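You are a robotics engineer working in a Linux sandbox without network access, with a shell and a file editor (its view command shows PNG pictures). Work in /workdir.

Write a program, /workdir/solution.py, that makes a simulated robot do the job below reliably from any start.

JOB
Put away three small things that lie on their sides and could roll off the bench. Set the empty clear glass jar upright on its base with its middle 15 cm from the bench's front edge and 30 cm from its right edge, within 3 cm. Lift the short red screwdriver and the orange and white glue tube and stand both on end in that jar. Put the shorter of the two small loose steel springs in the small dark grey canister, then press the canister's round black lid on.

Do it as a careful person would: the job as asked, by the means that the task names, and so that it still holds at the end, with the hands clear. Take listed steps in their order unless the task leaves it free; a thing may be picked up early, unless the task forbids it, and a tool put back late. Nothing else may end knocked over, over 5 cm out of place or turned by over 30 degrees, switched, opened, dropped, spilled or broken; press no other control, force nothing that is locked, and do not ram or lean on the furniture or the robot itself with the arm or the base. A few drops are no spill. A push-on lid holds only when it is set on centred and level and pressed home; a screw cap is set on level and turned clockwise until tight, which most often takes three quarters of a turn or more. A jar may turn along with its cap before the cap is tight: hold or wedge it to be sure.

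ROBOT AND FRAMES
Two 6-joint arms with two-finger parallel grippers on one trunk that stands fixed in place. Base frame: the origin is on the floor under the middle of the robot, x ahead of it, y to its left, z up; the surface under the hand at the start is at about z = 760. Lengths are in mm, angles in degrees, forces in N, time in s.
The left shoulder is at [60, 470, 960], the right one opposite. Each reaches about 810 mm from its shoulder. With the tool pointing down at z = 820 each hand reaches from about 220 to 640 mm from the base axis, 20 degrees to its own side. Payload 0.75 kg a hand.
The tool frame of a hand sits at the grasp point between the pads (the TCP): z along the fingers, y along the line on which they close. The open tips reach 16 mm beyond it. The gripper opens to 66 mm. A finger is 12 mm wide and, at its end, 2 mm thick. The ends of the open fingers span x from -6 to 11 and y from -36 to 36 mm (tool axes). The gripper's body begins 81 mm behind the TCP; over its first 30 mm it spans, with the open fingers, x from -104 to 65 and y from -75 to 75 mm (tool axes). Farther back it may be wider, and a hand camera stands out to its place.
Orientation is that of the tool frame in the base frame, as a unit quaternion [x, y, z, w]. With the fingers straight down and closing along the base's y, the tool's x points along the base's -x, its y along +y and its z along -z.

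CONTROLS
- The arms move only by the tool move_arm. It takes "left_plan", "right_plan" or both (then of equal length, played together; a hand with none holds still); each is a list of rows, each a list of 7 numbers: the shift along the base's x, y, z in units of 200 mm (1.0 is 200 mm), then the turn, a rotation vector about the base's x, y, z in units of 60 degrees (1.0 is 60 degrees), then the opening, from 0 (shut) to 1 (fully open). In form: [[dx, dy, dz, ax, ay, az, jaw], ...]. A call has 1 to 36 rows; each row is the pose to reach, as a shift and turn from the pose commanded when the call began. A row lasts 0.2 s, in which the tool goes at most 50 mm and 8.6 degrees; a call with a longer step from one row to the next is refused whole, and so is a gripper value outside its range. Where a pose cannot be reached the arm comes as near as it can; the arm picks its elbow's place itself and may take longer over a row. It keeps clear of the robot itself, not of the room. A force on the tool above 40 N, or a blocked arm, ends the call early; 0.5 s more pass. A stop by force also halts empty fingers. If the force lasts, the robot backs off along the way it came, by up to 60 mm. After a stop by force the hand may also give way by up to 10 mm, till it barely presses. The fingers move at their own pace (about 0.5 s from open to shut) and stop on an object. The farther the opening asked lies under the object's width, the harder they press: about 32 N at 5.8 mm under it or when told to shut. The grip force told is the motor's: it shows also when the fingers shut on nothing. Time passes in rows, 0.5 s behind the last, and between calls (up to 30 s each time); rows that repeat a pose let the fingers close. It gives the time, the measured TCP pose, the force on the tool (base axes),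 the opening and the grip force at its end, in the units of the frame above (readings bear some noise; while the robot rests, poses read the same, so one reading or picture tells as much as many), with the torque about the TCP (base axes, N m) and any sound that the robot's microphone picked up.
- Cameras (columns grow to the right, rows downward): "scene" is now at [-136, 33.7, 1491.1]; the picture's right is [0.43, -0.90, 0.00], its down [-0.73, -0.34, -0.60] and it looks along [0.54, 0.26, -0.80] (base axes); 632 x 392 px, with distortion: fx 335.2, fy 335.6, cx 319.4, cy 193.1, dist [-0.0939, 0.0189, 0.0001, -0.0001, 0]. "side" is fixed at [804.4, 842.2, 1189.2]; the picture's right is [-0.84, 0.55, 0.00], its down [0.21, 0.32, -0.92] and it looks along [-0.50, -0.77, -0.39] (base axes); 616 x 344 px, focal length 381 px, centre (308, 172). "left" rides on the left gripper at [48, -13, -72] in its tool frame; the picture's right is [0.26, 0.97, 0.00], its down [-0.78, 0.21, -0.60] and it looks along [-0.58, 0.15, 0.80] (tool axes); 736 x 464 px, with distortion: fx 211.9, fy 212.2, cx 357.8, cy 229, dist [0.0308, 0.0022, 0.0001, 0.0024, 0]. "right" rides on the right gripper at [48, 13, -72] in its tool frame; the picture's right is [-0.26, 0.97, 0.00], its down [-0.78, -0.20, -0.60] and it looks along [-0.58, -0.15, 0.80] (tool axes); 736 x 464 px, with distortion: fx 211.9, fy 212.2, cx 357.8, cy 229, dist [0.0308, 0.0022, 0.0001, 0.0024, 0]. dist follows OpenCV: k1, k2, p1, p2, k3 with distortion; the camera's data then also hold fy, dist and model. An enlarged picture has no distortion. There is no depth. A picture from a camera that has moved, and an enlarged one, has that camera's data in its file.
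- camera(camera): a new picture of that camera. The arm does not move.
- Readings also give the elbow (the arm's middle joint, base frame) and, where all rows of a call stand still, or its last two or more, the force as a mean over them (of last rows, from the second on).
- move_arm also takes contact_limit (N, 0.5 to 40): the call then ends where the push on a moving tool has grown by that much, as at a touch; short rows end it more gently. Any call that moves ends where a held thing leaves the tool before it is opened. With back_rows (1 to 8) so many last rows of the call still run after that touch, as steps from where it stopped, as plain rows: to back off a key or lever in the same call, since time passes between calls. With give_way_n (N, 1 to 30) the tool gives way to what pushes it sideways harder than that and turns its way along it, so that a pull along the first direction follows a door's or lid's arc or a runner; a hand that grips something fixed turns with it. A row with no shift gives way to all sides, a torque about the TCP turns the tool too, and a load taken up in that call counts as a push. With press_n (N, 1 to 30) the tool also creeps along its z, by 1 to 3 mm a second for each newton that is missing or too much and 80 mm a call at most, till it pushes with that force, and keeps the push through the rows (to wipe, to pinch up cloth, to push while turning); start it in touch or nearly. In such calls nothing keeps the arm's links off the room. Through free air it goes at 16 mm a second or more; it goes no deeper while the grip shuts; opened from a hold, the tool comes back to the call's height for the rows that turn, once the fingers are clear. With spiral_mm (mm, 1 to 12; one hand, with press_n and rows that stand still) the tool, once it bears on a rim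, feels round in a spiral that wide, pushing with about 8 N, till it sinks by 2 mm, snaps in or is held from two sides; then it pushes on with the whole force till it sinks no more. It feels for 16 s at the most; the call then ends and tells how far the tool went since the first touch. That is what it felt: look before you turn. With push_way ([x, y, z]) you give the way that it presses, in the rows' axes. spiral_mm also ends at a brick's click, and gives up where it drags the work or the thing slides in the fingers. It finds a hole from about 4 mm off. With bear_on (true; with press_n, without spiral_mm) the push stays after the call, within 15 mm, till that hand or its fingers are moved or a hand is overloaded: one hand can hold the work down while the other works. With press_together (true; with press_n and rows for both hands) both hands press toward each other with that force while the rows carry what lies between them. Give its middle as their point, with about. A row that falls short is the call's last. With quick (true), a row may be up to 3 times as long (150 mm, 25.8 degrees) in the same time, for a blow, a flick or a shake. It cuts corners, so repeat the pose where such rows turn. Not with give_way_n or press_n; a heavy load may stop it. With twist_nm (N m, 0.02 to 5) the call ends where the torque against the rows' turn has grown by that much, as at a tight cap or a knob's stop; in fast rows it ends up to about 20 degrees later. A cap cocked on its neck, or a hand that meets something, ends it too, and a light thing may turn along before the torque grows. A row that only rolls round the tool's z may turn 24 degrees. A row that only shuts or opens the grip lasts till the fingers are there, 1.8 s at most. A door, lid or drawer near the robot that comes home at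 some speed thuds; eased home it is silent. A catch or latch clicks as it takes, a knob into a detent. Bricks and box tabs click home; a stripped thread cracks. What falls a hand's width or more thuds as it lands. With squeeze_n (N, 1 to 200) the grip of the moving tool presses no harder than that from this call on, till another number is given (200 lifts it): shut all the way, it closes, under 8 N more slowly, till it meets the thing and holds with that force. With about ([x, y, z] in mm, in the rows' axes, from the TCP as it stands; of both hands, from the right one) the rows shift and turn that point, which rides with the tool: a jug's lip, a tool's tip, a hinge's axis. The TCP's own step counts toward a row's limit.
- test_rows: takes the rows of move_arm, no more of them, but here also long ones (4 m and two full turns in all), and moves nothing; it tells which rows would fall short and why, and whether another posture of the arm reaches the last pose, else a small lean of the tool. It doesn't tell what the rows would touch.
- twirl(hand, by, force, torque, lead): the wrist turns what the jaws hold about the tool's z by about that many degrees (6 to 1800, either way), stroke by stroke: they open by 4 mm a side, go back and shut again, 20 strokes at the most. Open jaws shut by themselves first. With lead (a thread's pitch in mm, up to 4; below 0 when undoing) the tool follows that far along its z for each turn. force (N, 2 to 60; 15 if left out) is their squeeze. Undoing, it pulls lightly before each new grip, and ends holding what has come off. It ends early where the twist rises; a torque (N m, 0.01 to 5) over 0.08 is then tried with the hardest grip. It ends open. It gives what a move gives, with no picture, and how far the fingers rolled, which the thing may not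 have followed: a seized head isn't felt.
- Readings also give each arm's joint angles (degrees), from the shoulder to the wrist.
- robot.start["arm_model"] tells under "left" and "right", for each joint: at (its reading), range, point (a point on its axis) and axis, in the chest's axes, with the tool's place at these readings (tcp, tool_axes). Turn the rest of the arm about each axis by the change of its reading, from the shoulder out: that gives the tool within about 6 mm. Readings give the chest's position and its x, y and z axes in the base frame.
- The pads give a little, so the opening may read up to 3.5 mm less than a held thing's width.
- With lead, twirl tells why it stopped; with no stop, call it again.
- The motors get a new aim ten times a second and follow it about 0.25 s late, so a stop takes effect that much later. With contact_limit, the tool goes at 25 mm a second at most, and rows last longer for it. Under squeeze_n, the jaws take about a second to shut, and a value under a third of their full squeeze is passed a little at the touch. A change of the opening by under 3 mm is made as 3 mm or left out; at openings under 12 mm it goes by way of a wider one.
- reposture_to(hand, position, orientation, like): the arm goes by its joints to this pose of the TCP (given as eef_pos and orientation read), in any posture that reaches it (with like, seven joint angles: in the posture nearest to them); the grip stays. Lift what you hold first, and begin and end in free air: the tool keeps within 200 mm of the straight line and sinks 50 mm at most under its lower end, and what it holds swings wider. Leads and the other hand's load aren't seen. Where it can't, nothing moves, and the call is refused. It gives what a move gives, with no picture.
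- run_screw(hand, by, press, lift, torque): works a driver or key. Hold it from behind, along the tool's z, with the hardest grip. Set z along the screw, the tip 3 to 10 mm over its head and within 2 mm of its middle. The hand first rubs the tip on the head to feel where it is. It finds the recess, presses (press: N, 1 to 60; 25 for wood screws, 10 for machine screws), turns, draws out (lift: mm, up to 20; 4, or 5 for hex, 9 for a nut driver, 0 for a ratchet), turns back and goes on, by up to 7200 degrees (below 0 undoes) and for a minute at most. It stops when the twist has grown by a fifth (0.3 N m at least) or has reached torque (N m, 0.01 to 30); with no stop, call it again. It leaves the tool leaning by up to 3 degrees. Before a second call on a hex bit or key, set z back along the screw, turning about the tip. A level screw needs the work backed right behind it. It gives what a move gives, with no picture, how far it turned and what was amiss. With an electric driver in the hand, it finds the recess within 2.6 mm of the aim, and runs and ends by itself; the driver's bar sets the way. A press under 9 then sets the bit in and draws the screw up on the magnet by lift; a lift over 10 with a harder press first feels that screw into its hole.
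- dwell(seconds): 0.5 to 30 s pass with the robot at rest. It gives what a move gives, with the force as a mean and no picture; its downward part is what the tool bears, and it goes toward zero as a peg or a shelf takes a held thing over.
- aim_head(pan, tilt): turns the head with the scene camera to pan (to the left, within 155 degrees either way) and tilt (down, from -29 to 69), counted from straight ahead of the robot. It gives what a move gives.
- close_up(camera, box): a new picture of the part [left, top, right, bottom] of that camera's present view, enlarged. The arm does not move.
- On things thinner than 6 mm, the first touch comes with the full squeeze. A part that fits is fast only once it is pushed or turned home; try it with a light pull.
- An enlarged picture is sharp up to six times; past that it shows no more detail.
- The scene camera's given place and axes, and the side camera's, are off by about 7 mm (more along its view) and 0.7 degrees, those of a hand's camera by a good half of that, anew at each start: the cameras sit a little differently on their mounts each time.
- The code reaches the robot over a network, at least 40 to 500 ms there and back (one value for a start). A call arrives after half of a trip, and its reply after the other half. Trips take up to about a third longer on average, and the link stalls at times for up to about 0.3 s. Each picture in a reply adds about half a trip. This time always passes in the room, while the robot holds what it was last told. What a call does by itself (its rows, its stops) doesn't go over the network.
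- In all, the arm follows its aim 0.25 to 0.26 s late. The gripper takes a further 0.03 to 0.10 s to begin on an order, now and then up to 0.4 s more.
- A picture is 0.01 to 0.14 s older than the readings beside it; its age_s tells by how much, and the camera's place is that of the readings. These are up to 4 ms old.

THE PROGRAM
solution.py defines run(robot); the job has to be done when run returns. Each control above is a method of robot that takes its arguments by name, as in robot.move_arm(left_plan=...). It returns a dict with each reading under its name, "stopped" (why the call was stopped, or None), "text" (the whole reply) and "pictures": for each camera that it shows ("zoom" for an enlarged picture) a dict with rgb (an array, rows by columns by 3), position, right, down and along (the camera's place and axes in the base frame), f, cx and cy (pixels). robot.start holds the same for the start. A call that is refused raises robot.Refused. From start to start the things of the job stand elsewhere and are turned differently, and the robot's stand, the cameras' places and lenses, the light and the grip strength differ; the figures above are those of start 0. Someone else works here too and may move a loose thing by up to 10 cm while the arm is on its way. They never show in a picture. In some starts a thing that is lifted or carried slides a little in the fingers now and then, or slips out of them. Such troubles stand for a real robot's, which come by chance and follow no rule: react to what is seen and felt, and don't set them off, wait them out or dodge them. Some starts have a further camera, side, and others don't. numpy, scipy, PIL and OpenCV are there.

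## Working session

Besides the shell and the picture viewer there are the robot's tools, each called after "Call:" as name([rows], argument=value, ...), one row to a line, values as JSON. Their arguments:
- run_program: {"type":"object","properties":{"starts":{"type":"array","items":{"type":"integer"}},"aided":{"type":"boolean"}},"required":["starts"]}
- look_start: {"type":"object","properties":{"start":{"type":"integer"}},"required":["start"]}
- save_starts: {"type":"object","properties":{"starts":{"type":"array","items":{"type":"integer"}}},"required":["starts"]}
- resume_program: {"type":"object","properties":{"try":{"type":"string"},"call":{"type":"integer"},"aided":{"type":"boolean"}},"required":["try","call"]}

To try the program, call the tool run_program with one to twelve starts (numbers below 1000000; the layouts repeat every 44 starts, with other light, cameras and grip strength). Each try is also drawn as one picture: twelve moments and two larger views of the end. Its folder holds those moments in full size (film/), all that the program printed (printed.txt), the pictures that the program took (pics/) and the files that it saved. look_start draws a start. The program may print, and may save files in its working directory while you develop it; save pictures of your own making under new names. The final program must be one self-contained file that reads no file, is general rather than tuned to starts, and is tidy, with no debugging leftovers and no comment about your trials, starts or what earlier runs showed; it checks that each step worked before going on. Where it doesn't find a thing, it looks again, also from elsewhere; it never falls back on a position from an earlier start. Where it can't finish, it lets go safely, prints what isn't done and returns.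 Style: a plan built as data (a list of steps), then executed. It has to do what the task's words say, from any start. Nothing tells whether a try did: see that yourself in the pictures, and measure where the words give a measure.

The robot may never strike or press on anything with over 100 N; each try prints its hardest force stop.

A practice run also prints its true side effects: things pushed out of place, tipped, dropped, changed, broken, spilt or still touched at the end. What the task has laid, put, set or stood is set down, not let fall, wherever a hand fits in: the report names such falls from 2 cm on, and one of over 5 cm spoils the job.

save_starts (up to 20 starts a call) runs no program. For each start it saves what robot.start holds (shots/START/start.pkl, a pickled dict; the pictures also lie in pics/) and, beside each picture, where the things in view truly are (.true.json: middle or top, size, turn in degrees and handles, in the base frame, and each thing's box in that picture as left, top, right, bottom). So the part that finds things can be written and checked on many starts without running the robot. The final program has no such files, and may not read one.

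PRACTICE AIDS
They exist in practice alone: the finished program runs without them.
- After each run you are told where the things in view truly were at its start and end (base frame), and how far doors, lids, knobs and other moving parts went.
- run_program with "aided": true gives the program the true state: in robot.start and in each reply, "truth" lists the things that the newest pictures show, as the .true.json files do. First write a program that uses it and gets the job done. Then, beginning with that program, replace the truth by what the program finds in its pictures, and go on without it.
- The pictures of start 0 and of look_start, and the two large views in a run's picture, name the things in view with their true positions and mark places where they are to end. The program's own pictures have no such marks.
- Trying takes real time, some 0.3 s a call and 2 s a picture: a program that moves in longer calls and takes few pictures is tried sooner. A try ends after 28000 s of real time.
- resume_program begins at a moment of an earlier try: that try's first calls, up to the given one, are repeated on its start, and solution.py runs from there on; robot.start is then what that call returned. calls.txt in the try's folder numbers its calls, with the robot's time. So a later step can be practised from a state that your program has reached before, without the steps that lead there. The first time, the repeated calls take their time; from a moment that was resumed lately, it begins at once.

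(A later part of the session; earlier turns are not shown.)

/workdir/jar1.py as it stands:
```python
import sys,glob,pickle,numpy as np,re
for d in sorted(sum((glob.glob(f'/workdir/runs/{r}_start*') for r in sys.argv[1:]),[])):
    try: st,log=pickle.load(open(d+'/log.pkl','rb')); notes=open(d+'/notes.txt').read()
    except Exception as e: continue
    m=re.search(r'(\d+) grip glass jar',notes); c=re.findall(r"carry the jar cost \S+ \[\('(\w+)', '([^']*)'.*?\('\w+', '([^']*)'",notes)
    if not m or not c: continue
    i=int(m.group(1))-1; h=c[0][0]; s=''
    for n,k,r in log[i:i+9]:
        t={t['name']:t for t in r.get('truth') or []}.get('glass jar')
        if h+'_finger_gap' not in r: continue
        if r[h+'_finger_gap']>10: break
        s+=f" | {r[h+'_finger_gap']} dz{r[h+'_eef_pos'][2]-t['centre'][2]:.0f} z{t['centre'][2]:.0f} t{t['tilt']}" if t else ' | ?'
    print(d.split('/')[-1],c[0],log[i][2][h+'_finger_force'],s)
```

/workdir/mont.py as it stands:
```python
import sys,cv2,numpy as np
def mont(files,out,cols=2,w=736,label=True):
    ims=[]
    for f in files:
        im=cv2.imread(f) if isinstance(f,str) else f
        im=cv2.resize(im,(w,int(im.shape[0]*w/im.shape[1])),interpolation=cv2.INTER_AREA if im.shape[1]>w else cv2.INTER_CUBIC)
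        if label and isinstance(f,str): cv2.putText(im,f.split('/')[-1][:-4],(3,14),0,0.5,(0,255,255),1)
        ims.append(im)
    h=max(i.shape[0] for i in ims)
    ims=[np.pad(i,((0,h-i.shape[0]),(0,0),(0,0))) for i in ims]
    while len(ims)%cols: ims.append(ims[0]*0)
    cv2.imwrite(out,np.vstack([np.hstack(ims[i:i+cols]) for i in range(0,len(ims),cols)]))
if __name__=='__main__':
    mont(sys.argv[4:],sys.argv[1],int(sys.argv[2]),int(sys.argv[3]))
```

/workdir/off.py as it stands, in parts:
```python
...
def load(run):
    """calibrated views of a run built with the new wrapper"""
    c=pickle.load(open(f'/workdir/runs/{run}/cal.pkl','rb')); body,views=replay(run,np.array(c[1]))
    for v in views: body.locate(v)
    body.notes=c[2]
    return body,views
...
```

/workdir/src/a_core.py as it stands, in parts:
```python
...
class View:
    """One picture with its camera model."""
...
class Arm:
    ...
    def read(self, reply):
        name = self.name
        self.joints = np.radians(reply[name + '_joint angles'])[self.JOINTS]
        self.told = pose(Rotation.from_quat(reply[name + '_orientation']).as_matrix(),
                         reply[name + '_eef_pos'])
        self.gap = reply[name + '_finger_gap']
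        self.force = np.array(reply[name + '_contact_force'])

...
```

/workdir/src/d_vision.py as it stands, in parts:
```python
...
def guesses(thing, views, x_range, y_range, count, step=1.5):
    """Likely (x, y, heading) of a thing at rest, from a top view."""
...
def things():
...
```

View /workdir/v/m.png

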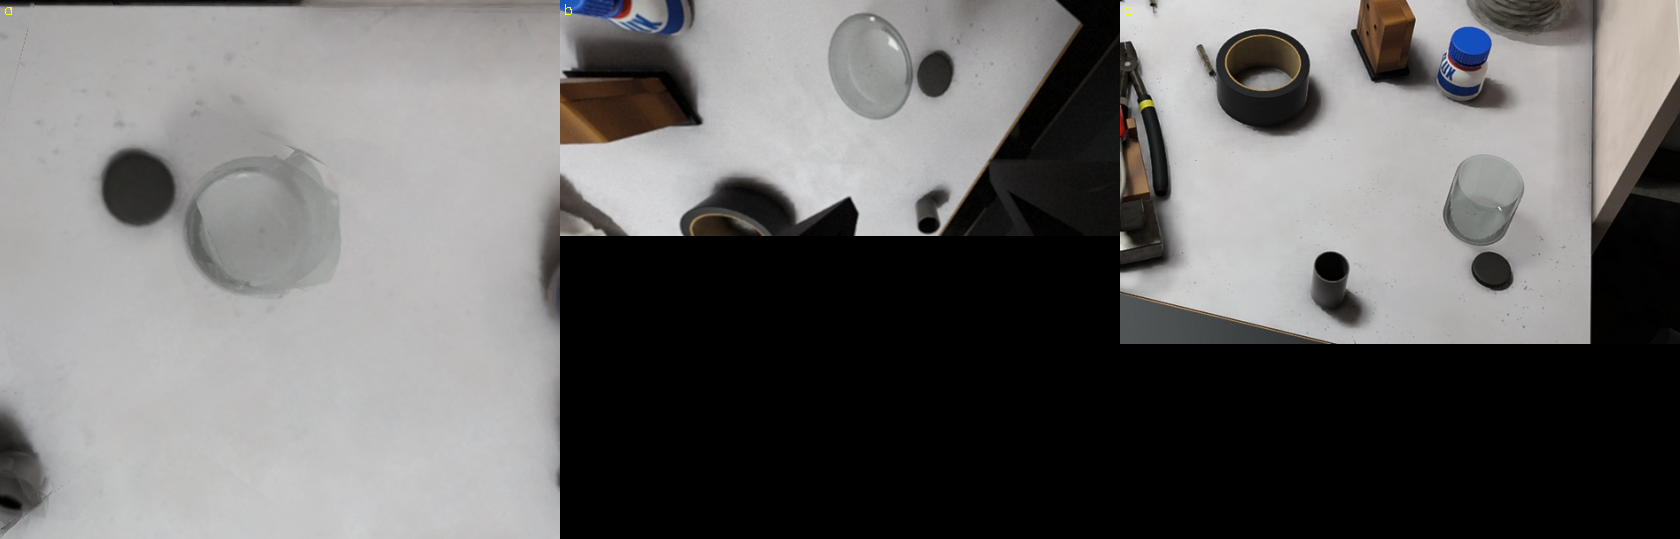

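```bash
cd /workdir && cat > t44.py <<'EOF'
# cache survey views of all runs
exec(open('off.py').read())
import os
part=int(sys.argv[1]); os.makedirs('v/sv',exist_ok=True)
for d in sorted(glob.glob('runs/02[23]_start*'))[part::2]:
    r=d.split('/')[-1]; body,views=load(r)
    V=[v for v in views if v.index<76 and (v.zoom or v.camera!='scene')]
    T={}
    for v in V:
        T.update(v.truth); v.rgb=cv2.imencode('.png',v.rgb)[1]; v.free=cv2.imencode('.png',v.free)[1]; v.truth=None
    pickle.dump(([v.__dict__ for v in V],T),open(f'v/sv/{r}.pkl','wb'))
EOF
cat >> off.py <<'EOF'
NAMES={'jar':'glass jar','canister':'canister','lid':'canister lid','screwdriver':'short screwdriver','tube':'glue tube','spring':'short spring'}
def sv(f):
    D,T=pickle.load(open(f,'rb')); V=[]
    for d in D:
        v=View.__new__(View); v.__dict__=d; v.rgb=cv2.imdecode(v.rgb,1); v.free=cv2.imdecode(v.free,0); V.append(v)
    return V,T
EOF
cat > t45.py <<'EOF'
exec(open('off.py').read())
for f in sorted(glob.glob('v/sv/*.pkl'))[int(sys.argv[1])::2]:
    V,T=sv(f); sh=np.array(T['workbench end']['top'])-[300,0,760]; s=f[5:-4]
    for n,t in things().items():
        t.tint=t.afar or t.tint; t0=time.time()
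        g=np.array(guesses(t,V,(210+sh[0],780+sh[0]),(-200+sh[1],600+sh[1]),200))
        d=np.linalg.norm(g[:,:2]-T[NAMES[n]]['centre'][:2],axis=1); k=np.flatnonzero(d<14)
        s+=f' {n} {k[0] if len(k) else None}'
    print(s,round(time.time()-t0,1),flush=True)
EOF
export OMP_NUM_THREADS=1; (python3 t44.py 0 & python3 t44.py 1; wait); (python3 t45.py 0 & python3 t45.py 1; wait) | sort
```

```text
022_start100 jar 3 canister 0 lid 0 screwdriver 0 tube 0 spring 4 4.8
022_start101 jar 6 canister 0 lid 0 screwdriver 0 tube 0 spring 0 4.9
022_start102 jar 1 canister 0 lid 0 screwdriver 0 tube 0 spring 4 5.1
022_start103 jar 2 canister 0 lid 0 screwdriver 0 tube 0 spring 5 5.0
022_start104 jar 0 canister 0 lid 0 screwdriver 0 tube 0 spring 2 7.9
022_start105 jar 3 canister 0 lid 0 screwdriver 0 tube 0 spring 0 7.4
022_start106 jar 4 canister 0 lid 0 screwdriver 0 tube 0 spring 2 7.8
022_start107 jar 7 canister 0 lid 0 screwdriver 0 tube 0 spring 2 7.3
022_start108 jar 6 canister 0 lid 0 screwdriver 0 tube 0 spring 1 7.3
022_start109 jar 3 canister 0 lid 0 screwdriver 0 tube 0 spring 4 7.5
022_start110 jar 4 canister 0 lid 0 screwdriver 0 tube 0 spring 4 5.8
022_start111 jar 1 canister 0 lid 0 screwdriver 0 tube 0 spring 0 6.9
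023_start112 jar 4 canister 0 lid 0 screwdriver 0 tube 0 spring 8 6.1
023_start113 jar 7 canister 0 lid 0 screwdriver 0 tube 0 spring 2 6.3
023_start114 jar 3 canister 0 lid 0 screwdriver 0 tube 0 spring 0 6.0
023_start115 jar 7 canister 0 lid 0 screwdriver 0 tube 0 spring 5 6.4
023_start116 jar 3 canister 0 lid 0 screwdriver 0 tube 0 spring 3 5.9
023_start117 jar 8 canister 0 lid 0 screwdriver 0 tube 0 spring 2 6.6
023_start118 jar 0 canister 0 lid 0 screwdriver 0 tube 0 spring 0 6.3
023_start119 jar 10 canister 0 lid 0 screwdriver 0 tube 0 spring 0 6.3
023_start120 jar 26 canister 0 lid 0 screwdriver 0 tube 0 spring 6 5.6
023_start121 jar 7 canister 0 lid 0 screwdriver 0 tube 0 spring 3 5.8
023_start122 jar 6 canister 0 lid 0 screwdriver 0 tube 0 spring 2 5.9
023_start123 jar 10 canister 0 lid 0 screwdriver 0 tube 1 spring 10 5.7
```

```bash
cd /workdir && for d in runs/022_* runs/023_*; do echo $(basename $d | cut -c10-) $(grep "spot short spring" $d/notes.txt | head -1 | sed -E 's/.*spring //; s/\.0//g; s/tilt.*//') " refit" $(grep "refit short spring" $d/notes.txt | awk '{print $5}' | head -12); done
```

```text
100 [([593, 302], 0.39), ([512, 438], 0.37), ([492, 425], 0.37)] [586, 305, 764]  refit 0.46 0.37 0.33
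101 [([589, 303], 0.47), ([498, 434], 0.38), ([526, 15], 0.36)] [586, 304, 764]  refit 0.41 0.42 0.38
102 [([586, 300], 0.41), ([480, 420], 0.37), ([596, 500], 0.37)] [586, 304, 764]  refit 0.45 0.37 0.33
103 [([588, 500], 0.39), ([595, 297], 0.37), ([582, 303], 0.36)] [586, 305, 764]  refit 0.15 0.45 0.44 0.43
104 [([595, 358], 0.49), ([486, 477], 0.41), ([609, 354], 0.4)] [586, 354, 764]  refit 0.46 0.43 0.43 0.02 0.02 0.03 0.12 0.06 0.03 0.05 0.14 0.14
105 [([585, 504], 0.36), ([599, 280], 0.35), ([580, 307], 0.34)] [586, 305, 764]  refit 0.18 0.12 0.47 0.37 0.33
106 [([593, 302], 0.38), ([486, 422], 0.37), ([607, 297], 0.36)] [586, 304, 764]  refit 0.47 0.36 0.35
107 [([587, 490], 0.38), ([595, 501], 0.37), ([602, 297], 0.35)] [586, 305, 764]  refit 0.18 0.14 0.46 0.43 0.46
108  refit
109 [([589, 490], 0.45), ([598, 501], 0.44), ([589, 302], 0.41)] [586, 304, 764]  refit 0.14 0.18 0.46 0.36 0.33
110 [([582, 304], 0.44), ([472, 422], 0.39), ([289, 327], 0.39)] [586, 305, 764]  refit 0.46 0.36 0.33
111 [([582, 354], 0.49), ([474, 474], 0.4), ([611, 305], 0.35)] [586, 354, 764]  refit 0.42 0.39 0.34
112 [([638, 299], 0.44), ([650, 499], 0.39), ([642, 489], 0.38)] [636, 304, 764]  refit 0.45 0.44 0.45 0.35 0.33
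113 [([594, 504], 0.37), ([506, 441], 0.36), ([600, 299], 0.36)] [586, 305, 764]  refit 0.14 0.16 0.42 0.38 0.33
114 [([479, 424], 0.4), ([589, 306], 0.39), ([603, 302], 0.35)] [586, 305, 764]  refit 0.12 0.47 0.36 0.34
115 [([584, 306], 0.43), ([476, 425], 0.4), ([604, 283], 0.38)] [586, 304, 764]  refit 0.45 0.43 0.43
116 [([582, 304], 0.44), ([596, 299], 0.38), ([601, 282], 0.37)] [586, 305, 764]  refit 0.47 0.37 0.38
117 [([586, 249], 0.4), ([318, 326], 0.36), ([588, 440], 0.35)] [586, 254, 764]  refit 0.47 0.34 0.32
118 [([591, 350], 0.45), ([483, 469], 0.37), ([610, 325], 0.37)] [586, 354, 764]  refit 0.4 0.38 0.37
119 [([588, 301], 0.42), ([481, 420], 0.39), ([493, 428], 0.38)] [586, 305, 764]  refit 0.46 0.38 0.35
120  refit
121 [([472, 430], 0.4), ([581, 313], 0.39), ([587, 514], 0.36)] [586, 304, 764]  refit 0.14 0.42 0.38 0.35
122 [([593, 299], 0.48), ([486, 419], 0.42), ([614, 275], 0.39)] [586, 304, 764]  refit 0.46 0.43 0.44
123 [([573, 496], 0.36), ([581, 507], 0.36), ([595, 284], 0.35)] [586, 304, 764]  refit 0.09 0.17 0.11 0.16 0.13 0.43 0.38 0.34
```

```bash
cd /workdir && cat > jumps.py <<'EOF'
# things that moved far from any hand, and big in-hand changes
import sys,glob,pickle,numpy as np,re
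N=('glass jar','short screwdriver','glue tube','short spring','canister lid','canister')
for d in sorted(sum((glob.glob(f'/workdir/runs/{r}_start*') for r in sys.argv[1:]),[])):
    try: st,log=pickle.load(open(d+'/log.pkl','rb'))
    except Exception: continue
    last={}; P={h:np.array(st[h+'_eef_pos']) for h in('left','right')}; near={n:False for n in N}; out=[]
    for i,(n,k,r) in enumerate(log):
        for h in P:
            if h+'_eef_pos' in r: P[h]=np.array(r[h+'_eef_pos'])
        for m,c in last.items():
            if min(np.linalg.norm(p-c) for p in P.values())<62: near[m]=True
        for t in r.get('truth') or []:
            if t['name'] in N:
                c=np.array(t['centre']); m=t['name']
                if m in last and np.linalg.norm(c-last[m])>12 and not near[m] and min(np.linalg.norm(p-c) for p in P.values())>62: out.append(f'{i} {m} {last[m].astype(int).tolist()}->{c.astype(int).tolist()}')
                last[m]=c; near[m]=False
    notes=open(d+'/notes.txt').read()
    for m in re.finditer(r'(\d+) inspect (\D+) ([\d.]+) \[\s*(\S+)\s+(\S+)\s+(\S+)\s*\] (\S+)',notes):
        v=np.array([float(x) for x in m.groups()[2:]])
        if abs(v[1])>5 or abs(v[2])>5.5 or abs(v[4])>12 or v[0]<0.22: out.append(m.group(0))
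    if out: print(d.split('/')[-1],'; '.join(out))
EOF
python3 jumps.py 022 023; python3 jar1.py 023
```

```text
022_start107 119 inspect screwdriver 0.32 [-1.2  5.6 -0.9] 4.6
022_start109 180 canister [264, -25, 784]->[289, 38, 784]; 181 canister [289, 38, 784]->[296, 55, 784]; 120 inspect screwdriver 0.39 [-5.2  4.1 -1.6] 1.2; 270 inspect short spring 0.21 [ 0.2 -0.4 -0.9] 0.0; 291 inspect short spring 0.2 [-3.1 -0.6  3.5] 1.5
022_start110 202 inspect glue tube 0.42 [-5.1 -0.5 -1. ] -1.1
023_start114 119 inspect screwdriver 0.38 [-7.8  0.2 -2.1] 1.1
023_start115 83 glass jar [429, -75, 792]->[456, -18, 792]
023_start119 120 inspect screwdriver 0.28 [-5.3  2.6 -3.6] 3.6; 262 inspect short spring 0.2 [ 2.1  4.1 -2.9] 0.0
023_start123 119 inspect screwdriver 0.33 [2.7 8.  0.1] 2.6; 267 inspect short spring 0.26 [ 3.4  3.5 -1. ] 18.1; 279 inspect short spring 0.28 [-0.8 -1.4  0.5] 18.2
023_start112 ('right', 'h44 p40 r0', 'h57 p40 r0') 25.7  | 5.7 dz31 z794 t4 | 2.3 dz49 z793 t1 | 2.1 dz48 z793 t1 | 2.1 dz47 z793 t0
023_start113 ('right', 'h48 p35 r0', 'h62 p35 r0') 31.8  | 4.1 dz29 z794 t2 | 4.1 dz29 z809 t2 | 4.1 dz28 z811 t3 | 4.1 dz28 z794 t3
023_start114 ('right', 'h21 p40 r0', 'h62 p40 r0') 33.0  | 6.1 dz30 z794 t2 | 6.1 dz29 z810 t3 | 5.5 dz25 z811 t3 | 5.5 dz24 z795 t4
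023_start115 ('right', 'h22 p40 r0', 'h62 p40 r0') 0.0 
023_start116 ('left', 'h-57 p30 r0', 'h-51 p30 r0') 26.8  | 3.8 dz34 z794 t3 | 3.8 dz34 z809 t3 | 3.8 dz34 z813 t3 | 3.8 dz34 z806 t4
023_start117 ('right', 'h44 p30 r0', 'h60 p30 r0') 27.0  | 3.8 dz36 z793 t2 | 3.6 dz36 z810 t3 | 3.6 dz35 z808 t3 | 3.6 dz35 z794 t3
023_start118 ('left', 'h-53 p25 r0', 'h-46 p25 r0') 25.1  | 4.3 dz30 z793 t0 | 4.3 dz31 z809 t0 | 4.3 dz31 z813 t0 | 4.3 dz30 z807 t2
023_start119 ('right', 'h49 p35 r0', 'h62 p35 r0') 24.5  | 4.6 dz31 z793 t1 | 4.6 dz31 z812 t1 | 4.6 dz31 z808 t1 | 4.6 dz31 z793 t1
023_start121 ('left', 'h-57 p30 r0', 'h-50 p30 r0') 31.4  | 5.0 dz33 z794 t2 | 5.0 dz33 z808 t2 | 5.0 dz32 z815 t2 | 5.0 dz32 z808 t3
023_start122 ('right', 'h20 p40 r0', 'h62 p40 r0') 33.0  | 5.4 dz31 z793 t1 | 5.4 dz31 z810 t1 | 5.4 dz29 z806 t0 | 5.4 dz29 z793 t1
023_start123 ('right', 'h21 p40 r0', 'h63 p40 r0') 31.3  | 4.8 dz34 z793 t1 | 4.8 dz34 z805 t1 | 4.7 dz36 z807 t1 | 4.8 dz36 z793 t0
```

```bash
cd /workdir && wc -l src/* && cat src/a_core.py src/b_robot.py
```

```text
  330 src/a_core.py
  155 src/b_robot.py
  191 src/c_calib.py
  336 src/d_vision.py
   77 src/e_bench.py
  413 src/f_hands.py
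  531 src/g_job.py
 2033 total
"""Put the screwdriver and the glue tube in the jar and the short spring in the canister.

The arms' readings are off by joint offsets, so the program first calibrates both arms and
the cameras against each other from pictures of the bench. All later poses are true poses in
the base frame (mm, radians unless a name says degrees), held as 4 x 4 matrices.
"""
import collections
import contextlib
import copy
import itertools

import cv2
import numpy as np
from scipy import ndimage
from scipy.spatial import ConvexHull
from scipy.spatial.transform import Rotation

TABLE = 760.0
UP = np.array([0.0, 0.0, 1.0])
OPEN = 66.0
PADS = np.array([3.0, 0.0, 16.0])  # middle between the ends of the fingers, in the tool frame
# Cross sections of one finger: tool z, half width along x, inner and outer face along y.
FINGER = np.array([[16, 5.5, 0, 1.6], [0, 11, 1.4, 8], [-20, 18, 3.2, 17],
                   [-40, 26, 5, 25], [-55, 30, 6.3, 27], [-78, 30, 6.3, 27]])


class Trouble(Exception):
    """A step did not work out."""


# ---------------------------------------------------------------- geometry

def unit(v):
    v = np.asarray(v, float)
    return v / np.linalg.norm(v, axis=-1, keepdims=True)


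def rot(vector):
    return cv2.Rodrigues(np.asarray(vector, float))[0]


def rotvec(matrix):
    return Rotation.from_matrix(matrix[:3, :3]).as_rotvec()


def pose(rotation, position):
    matrix = np.eye(4)
    matrix[:3, :3], matrix[:3, 3] = rotation, position
    return matrix


def inverse(matrix):
    return pose(matrix[:3, :3].T, -matrix[:3, :3].T @ matrix[:3, 3])


def apply(matrix, points):
    return np.asarray(points, float) @ matrix[:3, :3].T + matrix[:3, 3]


def shifted(matrix, by):
    return pose(matrix[:3, :3], matrix[:3, 3] + by)


def difference(target, now):
    """Shift and turn (base axes) that lead from one pose to another."""
    return target[:3, 3] - now[:3, 3], rotvec(target[:3, :3] @ now[:3, :3].T)


def blend(first, last, share):
    shift, turn = difference(last, first)
    return pose(rot(turn * share) @ first[:3, :3], first[:3, 3] + shift * share)


def flat(degrees):
    """The level direction with this heading."""
    a = np.radians(degrees)
    return np.array([np.cos(a), np.sin(a), 0.0])


def heading_of(vector):
    return np.degrees(np.arctan2(vector[1], vector[0]))


def facing(heading, pitch=0.0, spin=0.0):
    """Tool axes: fingers down, swung forward by pitch along heading, spun about themselves."""
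    return (rot(UP * np.radians(heading)) @ rot([0, -np.radians(pitch), 0])
            @ np.diag([-1.0, 1.0, -1.0]) @ rot(UP * np.radians(spin)))


def pads_at(rotation, point):
    """The tool pose that has the middle of the fingertips' ends at a point."""
    return pose(rotation, point - rotation @ PADS)


def skew(v):
    return np.cross(np.eye(3), np.asarray(v)[..., None, :])


def fingers(gap):
    """Corners of the cross sections of both fingers in the tool frame."""
    return np.array([[[PADS[0] + sx * half, side * (gap / 2 + y), z]
                      for z, half, *faces in FINGER for sx in (-1, 1) for y in faces]
                     for side in (-1, 1)])


def finger_edges(gap):
    """Points along the edges of both fingers in the tool frame."""
    sections = fingers(gap).reshape(2, -1, 4, 3)
    return np.linspace(sections[:, :3], sections[:, 1:4], 5).reshape(-1, 3)


def block(*ranges):
    """Points all through a box."""
    return np.array(list(itertools.product(*(np.linspace(low, high, int((high - low) / 20) + 2)
                                             for low, high in ranges))))


# The rest of a hand in the tool frame: finger rail, camera, camera bracket and wrist.
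HAND = [block((-30, 30), (-75, 75), (-111, -78)), block((30, 65), (-32, 32), (-111, -77)),
        block((-104, -30), (-25, 25), (-135, -81)), block((-30, 30), (-32, 32), (-225, -111))]


# ---------------------------------------------------------------- cameras

class View:
    """One picture with its camera model."""

    def __init__(self, picture, camera, joints=None):
        self.rgb = np.ascontiguousarray(picture['rgb'])
        self.camera, self.joints = camera, joints
        axes = np.array([picture['right'], picture['down'], picture['along']], float).T
        self.told = pose(Rotation.from_matrix(axes).as_matrix(), picture['position'])
        self.pose = self.told
        self.focal = np.array([picture['f'], picture.get('fy', picture['f'])], float)
        self.middle = np.array([picture['cx'], picture['cy']], float)
        dist = picture.get('dist')
        self.dist = np.zeros(5) if dist is None else np.array(dist, float)
        self.size = np.array(self.rgb.shape[1::-1])
        self.free = np.full(self.rgb.shape[:2], 255, np.uint8)
        self.blockers = []

    @property
    def place(self):
        return self.pose[:3, 3]

    def project(self, points):
        """Pixels of base-frame points; far outside the picture for those behind the camera."""
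        q = (np.asarray(points, float) - self.place) @ self.pose[:3, :3]
        depth = np.maximum(q[..., 2], 1e-3)
        x, y = np.clip(q[..., 0] / depth, -4, 4), np.clip(q[..., 1] / depth, -4, 4)
        if self.dist.any():
            k1, k2, p1, p2, k3 = self.dist
            r2 = x * x + y * y
            gain = 1 + r2 * (k1 + r2 * (k2 + r2 * k3))
            x, y = (x * gain + 2 * p1 * x * y + p2 * (r2 + 2 * x * x),
                    y * gain + 2 * p2 * x * y + p1 * (r2 + 2 * y * y))
        return np.stack([x, y], -1) * self.focal + self.middle

    def sample(self, image, points, smooth=True):
        """Values of an image of this view at base-frame points (0 outside the picture)."""
        pixels = self.project(points).astype(np.float32)
        count = pixels.size // 2
        grid = np.zeros((-(-count // 1024) * 1024, 2), np.float32)
        grid[:count] = pixels.reshape(-1, 2)
        found = cv2.remap(image, grid.reshape(-1, 1024, 2), None,
                          cv2.INTER_LINEAR if smooth else cv2.INTER_NEAREST)
        tail = image.shape[2:]
        return found.reshape((-1,) + tail)[:count].reshape(pixels.shape[:-1] + tail)

    def sees(self, points):
        return self.sample(self.free, points, smooth=False) > 0

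    def scale(self, points):
        """Pixels per mm at these points."""
        return self.focal[0] / np.maximum((points - self.place) @ self.pose[:3, 2], 20)

    def crop(self, point, radius):
        """The part of the view that shows a ball round a point, or None."""
        pixels = self.project(point + radius * np.array(list(itertools.product((-1, 1), repeat=3))))
        low = np.clip(pixels.min(0), 0, self.size).astype(int)
        high = np.clip(pixels.max(0), 0, self.size).astype(int)
        if (high - low).min() < 8:
            return None
        part = copy.copy(self)
        window = slice(low[1], high[1]), slice(low[0], high[0])
        part.rgb, part.free = self.rgb[window].copy(), self.free[window].copy()
        part.middle, part.size = self.middle - low, high - low
        return part

    def balance(self):
        """Scale the colours so that the bench top comes out an even light grey."""
        grid = plane_grid((240, 680), (-160, 460), TABLE, 4)
        colours = np.float32(self.sample(self.rgb, grid)[self.sees(grid)])
        colours = colours[colours.min(1) > np.maximum(0.7 * colours.max(1), 70)]
        if len(colours) > 40:
            white = np.median(colours[colours.sum(1) >= np.median(colours.sum(1))], 0)
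            self.rgb = np.uint8(np.clip(self.rgb * (200 / np.maximum(white, 90)), 0, 255))

    def hide(self, points, margin=0.0):
        """Note a convex body that hides what lies behind it."""
        ahead = points[unit(points - self.place) @ self.pose[:3, 2] > 0.1]
        if len(ahead) >= 3:
            self.blockers.append(ConvexHull(points).equations - [0, 0, 0, margin])
            hull = cv2.convexHull(np.int32(np.clip(self.project(ahead), -9000, 9000)))
            cv2.fillConvexPoly(self.free, hull, 0)
            cv2.polylines(self.free, [hull], True, 0, int(2 * margin * self.scale(ahead[0])) + 1)

    def shows(self, points, border):
        """Which points lie inside the picture by border pixels, with no known body before them."""
        pixels = self.project(points)
        shown = ((pixels > border) & (pixels < self.size - 1 - border)).all(1)
        for faces in self.blockers:
            rate = (points - self.place) @ faces[:, :3].T + 1e-9
            share = -(faces[:, :3] @ self.place + faces[:, 3]) / rate
            enters, leaves = np.where(rate < 0, share, 0).max(1), np.where(rate > 0, share, 1).min(1)
            shown &= enters >= np.minimum(leaves, 1)
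        return shown


def plane_grid(x_range, y_range, z, step):
    """Points of a level grid; rows run along y, columns along x."""
    x, y = np.meshgrid(np.arange(*x_range, step), np.arange(*y_range, step))
    return np.stack([x, y, np.full_like(x, z)], -1).astype(float)


# ---------------------------------------------------------------- arms

class Arm:
    """Kinematics of one arm, with the calibrated difference between read and true pose."""
    JOINTS = [0, 1, 3, 4, 5, 6]
    GIVE = np.radians([0.153, 0.153, 0.153, 0.57, 0.57, 0.57]) / 1000  # of each joint, per N mm

    def __init__(self, name, start):
        model = start['arm_model'][name]
        chest = pose(np.array(start['chest axes']).T, start['chest position'])
        pick = lambda key: np.array([model[key][j] for j in self.JOINTS], float)
        self.name = name
        self.axes = unit(pick('axis')) @ chest[:3, :3].T
        self.points = apply(chest, pick('point'))
        self.zero, self.limits = np.radians(pick('at')), np.radians(pick('range'))
        tool_axes = Rotation.from_matrix(np.array(model['tool_axes']).T).as_matrix()
        self.tool = chest @ pose(tool_axes, model['tcp'])
        self.offsets = np.zeros(8)
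        self.read(start)
        self.commanded, self.jaw = self.told, min(self.gap / OPEN, 1.0)
        self.lead, self.bias, self.doubt = np.zeros(6), np.zeros(6), 1.0
        self.load = None

    def read(self, reply):
        name = self.name
        self.joints = np.radians(reply[name + '_joint angles'])[self.JOINTS]
        self.told = pose(Rotation.from_quat(reply[name + '_orientation']).as_matrix(),
                         reply[name + '_eef_pos'])
        self.gap = reply[name + '_finger_gap']
        self.force = np.array(reply[name + '_contact_force'])

    def chain(self, joints):
        """Joint axes, points on them and the tool pose."""
        turn, shift = np.eye(3), np.zeros(3)
        axes, points = np.empty((6, 3)), np.empty((6, 3))
        for j, angle in enumerate(joints - self.zero):
            axes[j], points[j] = turn @ self.axes[j], turn @ self.points[j] + shift
            turn = turn @ rot(self.axes[j] * angle)
            shift = points[j] - turn @ self.points[j]
        return axes, points, pose(turn, shift) @ self.tool

    def error_terms(self, joints):
        """Joint errors per calibration number: six offsets, sag of shoulder and elbow."""
        axes, points, tool = self.chain(joints)
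        hand = apply(tool, [0, 0, -130])
        terms = np.c_[np.eye(6), np.zeros((6, 2))]
        for k, j in enumerate((1, 2)):
            terms[j, 6 + k] = axes[j] @ np.cross(hand - points[j], -UP) / 300
        return terms

    def correction(self, joints):
        """The rigid motion that takes read poses to true ones in this posture."""
        true = joints + self.error_terms(joints) @ self.offsets
        return self.chain(true)[2] @ inverse(self.chain(joints)[2])

    @property
    def pose(self):
        return self.correction(self.joints) @ self.told

    def solve(self, target, seed):
        """Joint angles near the seed that give this read pose, or None."""
        joints = np.array(seed, float)
        for _ in range(40):
            axes, points, tool = self.chain(joints)
            shift, turn = difference(target, tool)
            if np.linalg.norm(shift) < 0.02 and np.linalg.norm(turn) < 2e-4:
                return joints
            jacobian = np.r_[np.cross(axes, tool[:3, 3] - points).T, 200 * axes.T]
            step = np.linalg.solve(jacobian.T @ jacobian + 4 * np.eye(6),
                                   jacobian.T @ np.r_[shift, 200 * turn])
            joints += step * min(1.0, 0.5 / np.abs(step).max())
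        return None

    def posture(self, target, margin=3.0):
        """Read joint angles for a true pose (elbow up, wrist bent down), or None."""
        wrist = apply(target, [0, 0, -200]) - self.points[0]
        seed = np.radians([0, 20, 75, 0, 85, 0])
        now = self.chain(seed)[1][4] - self.points[0]
        seed[0] += self.axes[0, 2] * np.radians(heading_of(wrist) - heading_of(now))
        axes, _, tool = self.chain(seed)
        seed[5] += axes[5] @ rotvec(target[:3, :3] @ tool[:3, :3].T)
        joints = self.solve(target, seed)
        if joints is None:
            return None
        joints -= self.error_terms(joints) @ self.offsets
        joints = (joints + np.pi) % (2 * np.pi) - np.pi
        return joints if self.room(joints) > margin and joints[4] > 0.15 else None

    def command_for(self, told, joints):
        """The command that brings the arm to a read pose against its friction and sag.

        Each joint's lead runs from -1 to 1 over the band in which its friction holds it still.
        """
        tool = self.chain(joints)[2]
        load = np.hypot(*(apply(tool, [0, 0, -150]) - self.points[1])[:2]) / 500
        lag = self.lead * [0.1, 0.72 + 0.45 * load, 0.45, 0.05, 0.2, 0.15]
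        lag[1] -= 1.3 * load
        aim = self.chain(joints + np.radians(lag))[2] @ inverse(tool) @ told
        return pose(rot(self.bias[3:]) @ aim[:3, :3], aim[:3, 3] + self.bias[:3])

    def room(self, joints):
        """Degrees to the nearest joint limit; a stretched elbow counts as one."""
        spare = np.degrees(np.minimum(joints - self.limits[:, 0], self.limits[:, 1] - joints))
        spare[2] -= 14
        return spare.min()


class Body:
    """Moves the arms to true poses and takes calibrated pictures."""

    def __init__(self, robot):
        self.robot = robot
        self.arms = {name: Arm(name, robot.start) for name in ('left', 'right')}
        self.mounts = {name: np.zeros(6) for name in ('left', 'right', 'scene')}
        self.lenses = {name: View(robot.start['pictures'][name], name) for name in self.mounts}
        self.on_hand = {name: inverse(arm.told) @ self.lenses[name].told
                        for name, arm in self.arms.items()}
        self.reply, self.sounds = robot.start, ''

    def call(self, control, **arguments):
        try:
            self.reply = getattr(self.robot, control)(**arguments)
        except self.robot.Refused as refusal:
            raise Trouble(f'{control} was refused: {refusal}')
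        for arm in self.arms.values():
            arm.read(self.reply)
        self.sounds += str(self.reply.get('heard', ''))
        return self.reply

    # ---- pictures

    def locate(self, view):
        """Give a view its calibrated camera pose."""
        mount = self.mounts[view.camera]
        view.pose = view.told @ pose(rot(mount[:3]), mount[3:])
        if view.joints is not None:
            view.pose = self.arms[view.camera].correction(view.joints) @ view.pose
        return view

    def finish(self, picture, camera):
        arm = self.arms.get(camera)
        view = self.locate(View(picture, camera, arm.joints.copy() if arm else None))
        for other in self.arms.values():
            for points in fingers(other.gap):
                view.hide(apply(other.pose, points[points[:, 2] > -60]), 1.2)
            for points in HAND if other is not arm else ():
                view.hide(apply(other.pose, points))
        view.balance()
        return view

    def look(self, camera):
        self.lenses[camera] = self.finish(self.robot.camera(camera=camera)['pictures'][camera], camera)
        return self.lenses[camera]

    def eye(self, camera, tool=None):
        """The camera's model at its present place, or with its hand at a true pose."""
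        view = copy.copy(self.lenses[camera])
        view.free, view.blockers = np.full_like(view.free, 255), []
        if camera in self.arms:
            mount = self.mounts[camera]
            tool = self.arms[camera].pose if tool is None else tool
            view.pose = tool @ self.on_hand[camera] @ pose(rot(mount[:3]), mount[3:])
        return view

    def zoom(self, camera, point, radius):
        """An enlarged picture of a ball round a point."""
        view = self.eye(camera)
        rim = point + radius * np.r_[view.pose[:3, :2].T, -view.pose[:3, :2].T]
        pixels = view.project(rim)
        share = np.clip((np.ptp(pixels, axis=0) / view.size).max(), 1 / 6, 0.9)
        span = np.ceil(view.size * share)
        corner = np.clip(np.round(pixels.mean(0) - span / 2), 0, view.size - 1 - span)
        box = [int(n) for n in (*corner, *(corner + span))]
        return self.finish(self.robot.close_up(camera=camera, box=box)['pictures']['zoom'], camera)

    # ---- motion

    def play(self, arm, poses, **options):
        """Run commanded poses as rows; returns why the call stopped, or None."""
        rows, last = [], arm.commanded
        for target in poses:
            shift, turn = difference(target, last)
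            count = int(max(np.linalg.norm(shift) / 48, np.degrees(np.linalg.norm(turn)) / 8.2)) + 1
            rows += [blend(last, target, (k + 1) / count) for k in range(count)]
            last = target
        for first in range(0, len(rows), 36):
            part = rows[first:first + 36]
            steps = [difference(target, arm.commanded) for target in part]
            plan = [[*map(float, shift / 200), *map(float, np.degrees(turn) / 60), float(arm.jaw)]
                    for shift, turn in steps]
            stopped = self.call('move_arm', **{arm.name + '_plan': plan}, **options)['stopped']
            if stopped:
                arm.commanded, arm.doubt = arm.told, 1.0
                return stopped
            arm.commanded = part[-1]
        return None

    def route(self, arm, targets, stride):
        """Read poses and joints along straight lines through true poses."""
        path, now, joints = [], arm.told, arm.solve(arm.told, arm.joints)
        joints = arm.joints if joints is None else joints
        for target in targets:
            goal = arm.posture(target, margin=0)
            if goal is None:
                raise Trouble(f'the {arm.name} hand cannot reach {target[:3, 3].round()}')
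            end = inverse(arm.correction(goal)) @ target
            exact = arm.solve(end, goal)
            goal = goal if exact is None else exact
            shift = end[:3, 3] - now[:3, 3]
            between = lambda share: arm.chain(joints + (goal - joints) * share)[2]
            sweep = sum(np.linalg.norm(difference(between((k + 1) / 6), between(k / 6))[1])
                        for k in range(6))
            count = int(np.ceil(max(np.linalg.norm(shift) / stride, np.degrees(sweep) / 6.5, 1)))
            seed = joints
            for share in np.arange(1, count + 1) / count:
                turn = between(share) if sweep > 0.2 and share < 1 else blend(now, end, share)
                told = pose(turn[:3, :3], now[:3, 3] + shift * share)
                exact = arm.solve(told, seed)
                seed = joints + (goal - joints) * share if exact is None else exact
                path.append((told, seed))
            now, joints = end, goal
        return path

    def go(self, arm, *targets, stride=40.0, free=True, **options):
        """Move through true poses; in free air the miss at the end corrects later commands."""
        path = self.route(arm, targets, stride)
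        poses, last = [], arm.solve(arm.told, arm.joints)
        for told, joints in path:
            step = joints - (arm.joints if last is None else last)
            arm.lead = np.clip(arm.lead + step / np.radians(0.08), -1, 1)
            poses.append(arm.command_for(told, joints))
            last = joints
        stopped = self.play(arm, poses + poses[-1:], **options)
        if free and not stopped:
            shift, turn = difference(path[-1][0], arm.told)
            arm.bias += arm.doubt * np.r_[np.clip(shift, -15, 15), np.clip(turn, -0.03, 0.03) / 2]
            arm.doubt = 0.55
        return stopped

    def press(self, arm, force, **options):
        """Creep down and push with a force; returns how far the tool sank."""
        before = arm.told
        if not self.play(arm, [arm.commanded] * 15, press_n=force, push_way=[0, 0, -1], **options):
            arm.commanded, arm.doubt = shifted(arm.commanded, UP * (arm.told - before)[2, 3]), 1.0
        return before[2, 3] - arm.told[2, 3]

    def push(self, arm, resting, force):
        """Push straight down from a resting command, with each joint led by as much as it gives."""
        joints = arm.solve(resting, arm.joints)
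        if joints is None:
            raise Trouble(f'the {arm.name} hand cannot push here')
        axes, points, tool = arm.chain(joints)
        torques = np.cross(axes, apply(tool, PADS) - points) @ (-UP * force)
        return self.play(arm, [arm.chain(joints + arm.GIVE * torques)[2]] * 3)

    def jaws(self, arm, gap, **options):
        """Set the opening in mm and wait for the fingers."""
        arm.jaw = np.clip(gap / OPEN, 0, 1)
        self.play(arm, [arm.commanded] * 2, **options)
        return arm.gap
```

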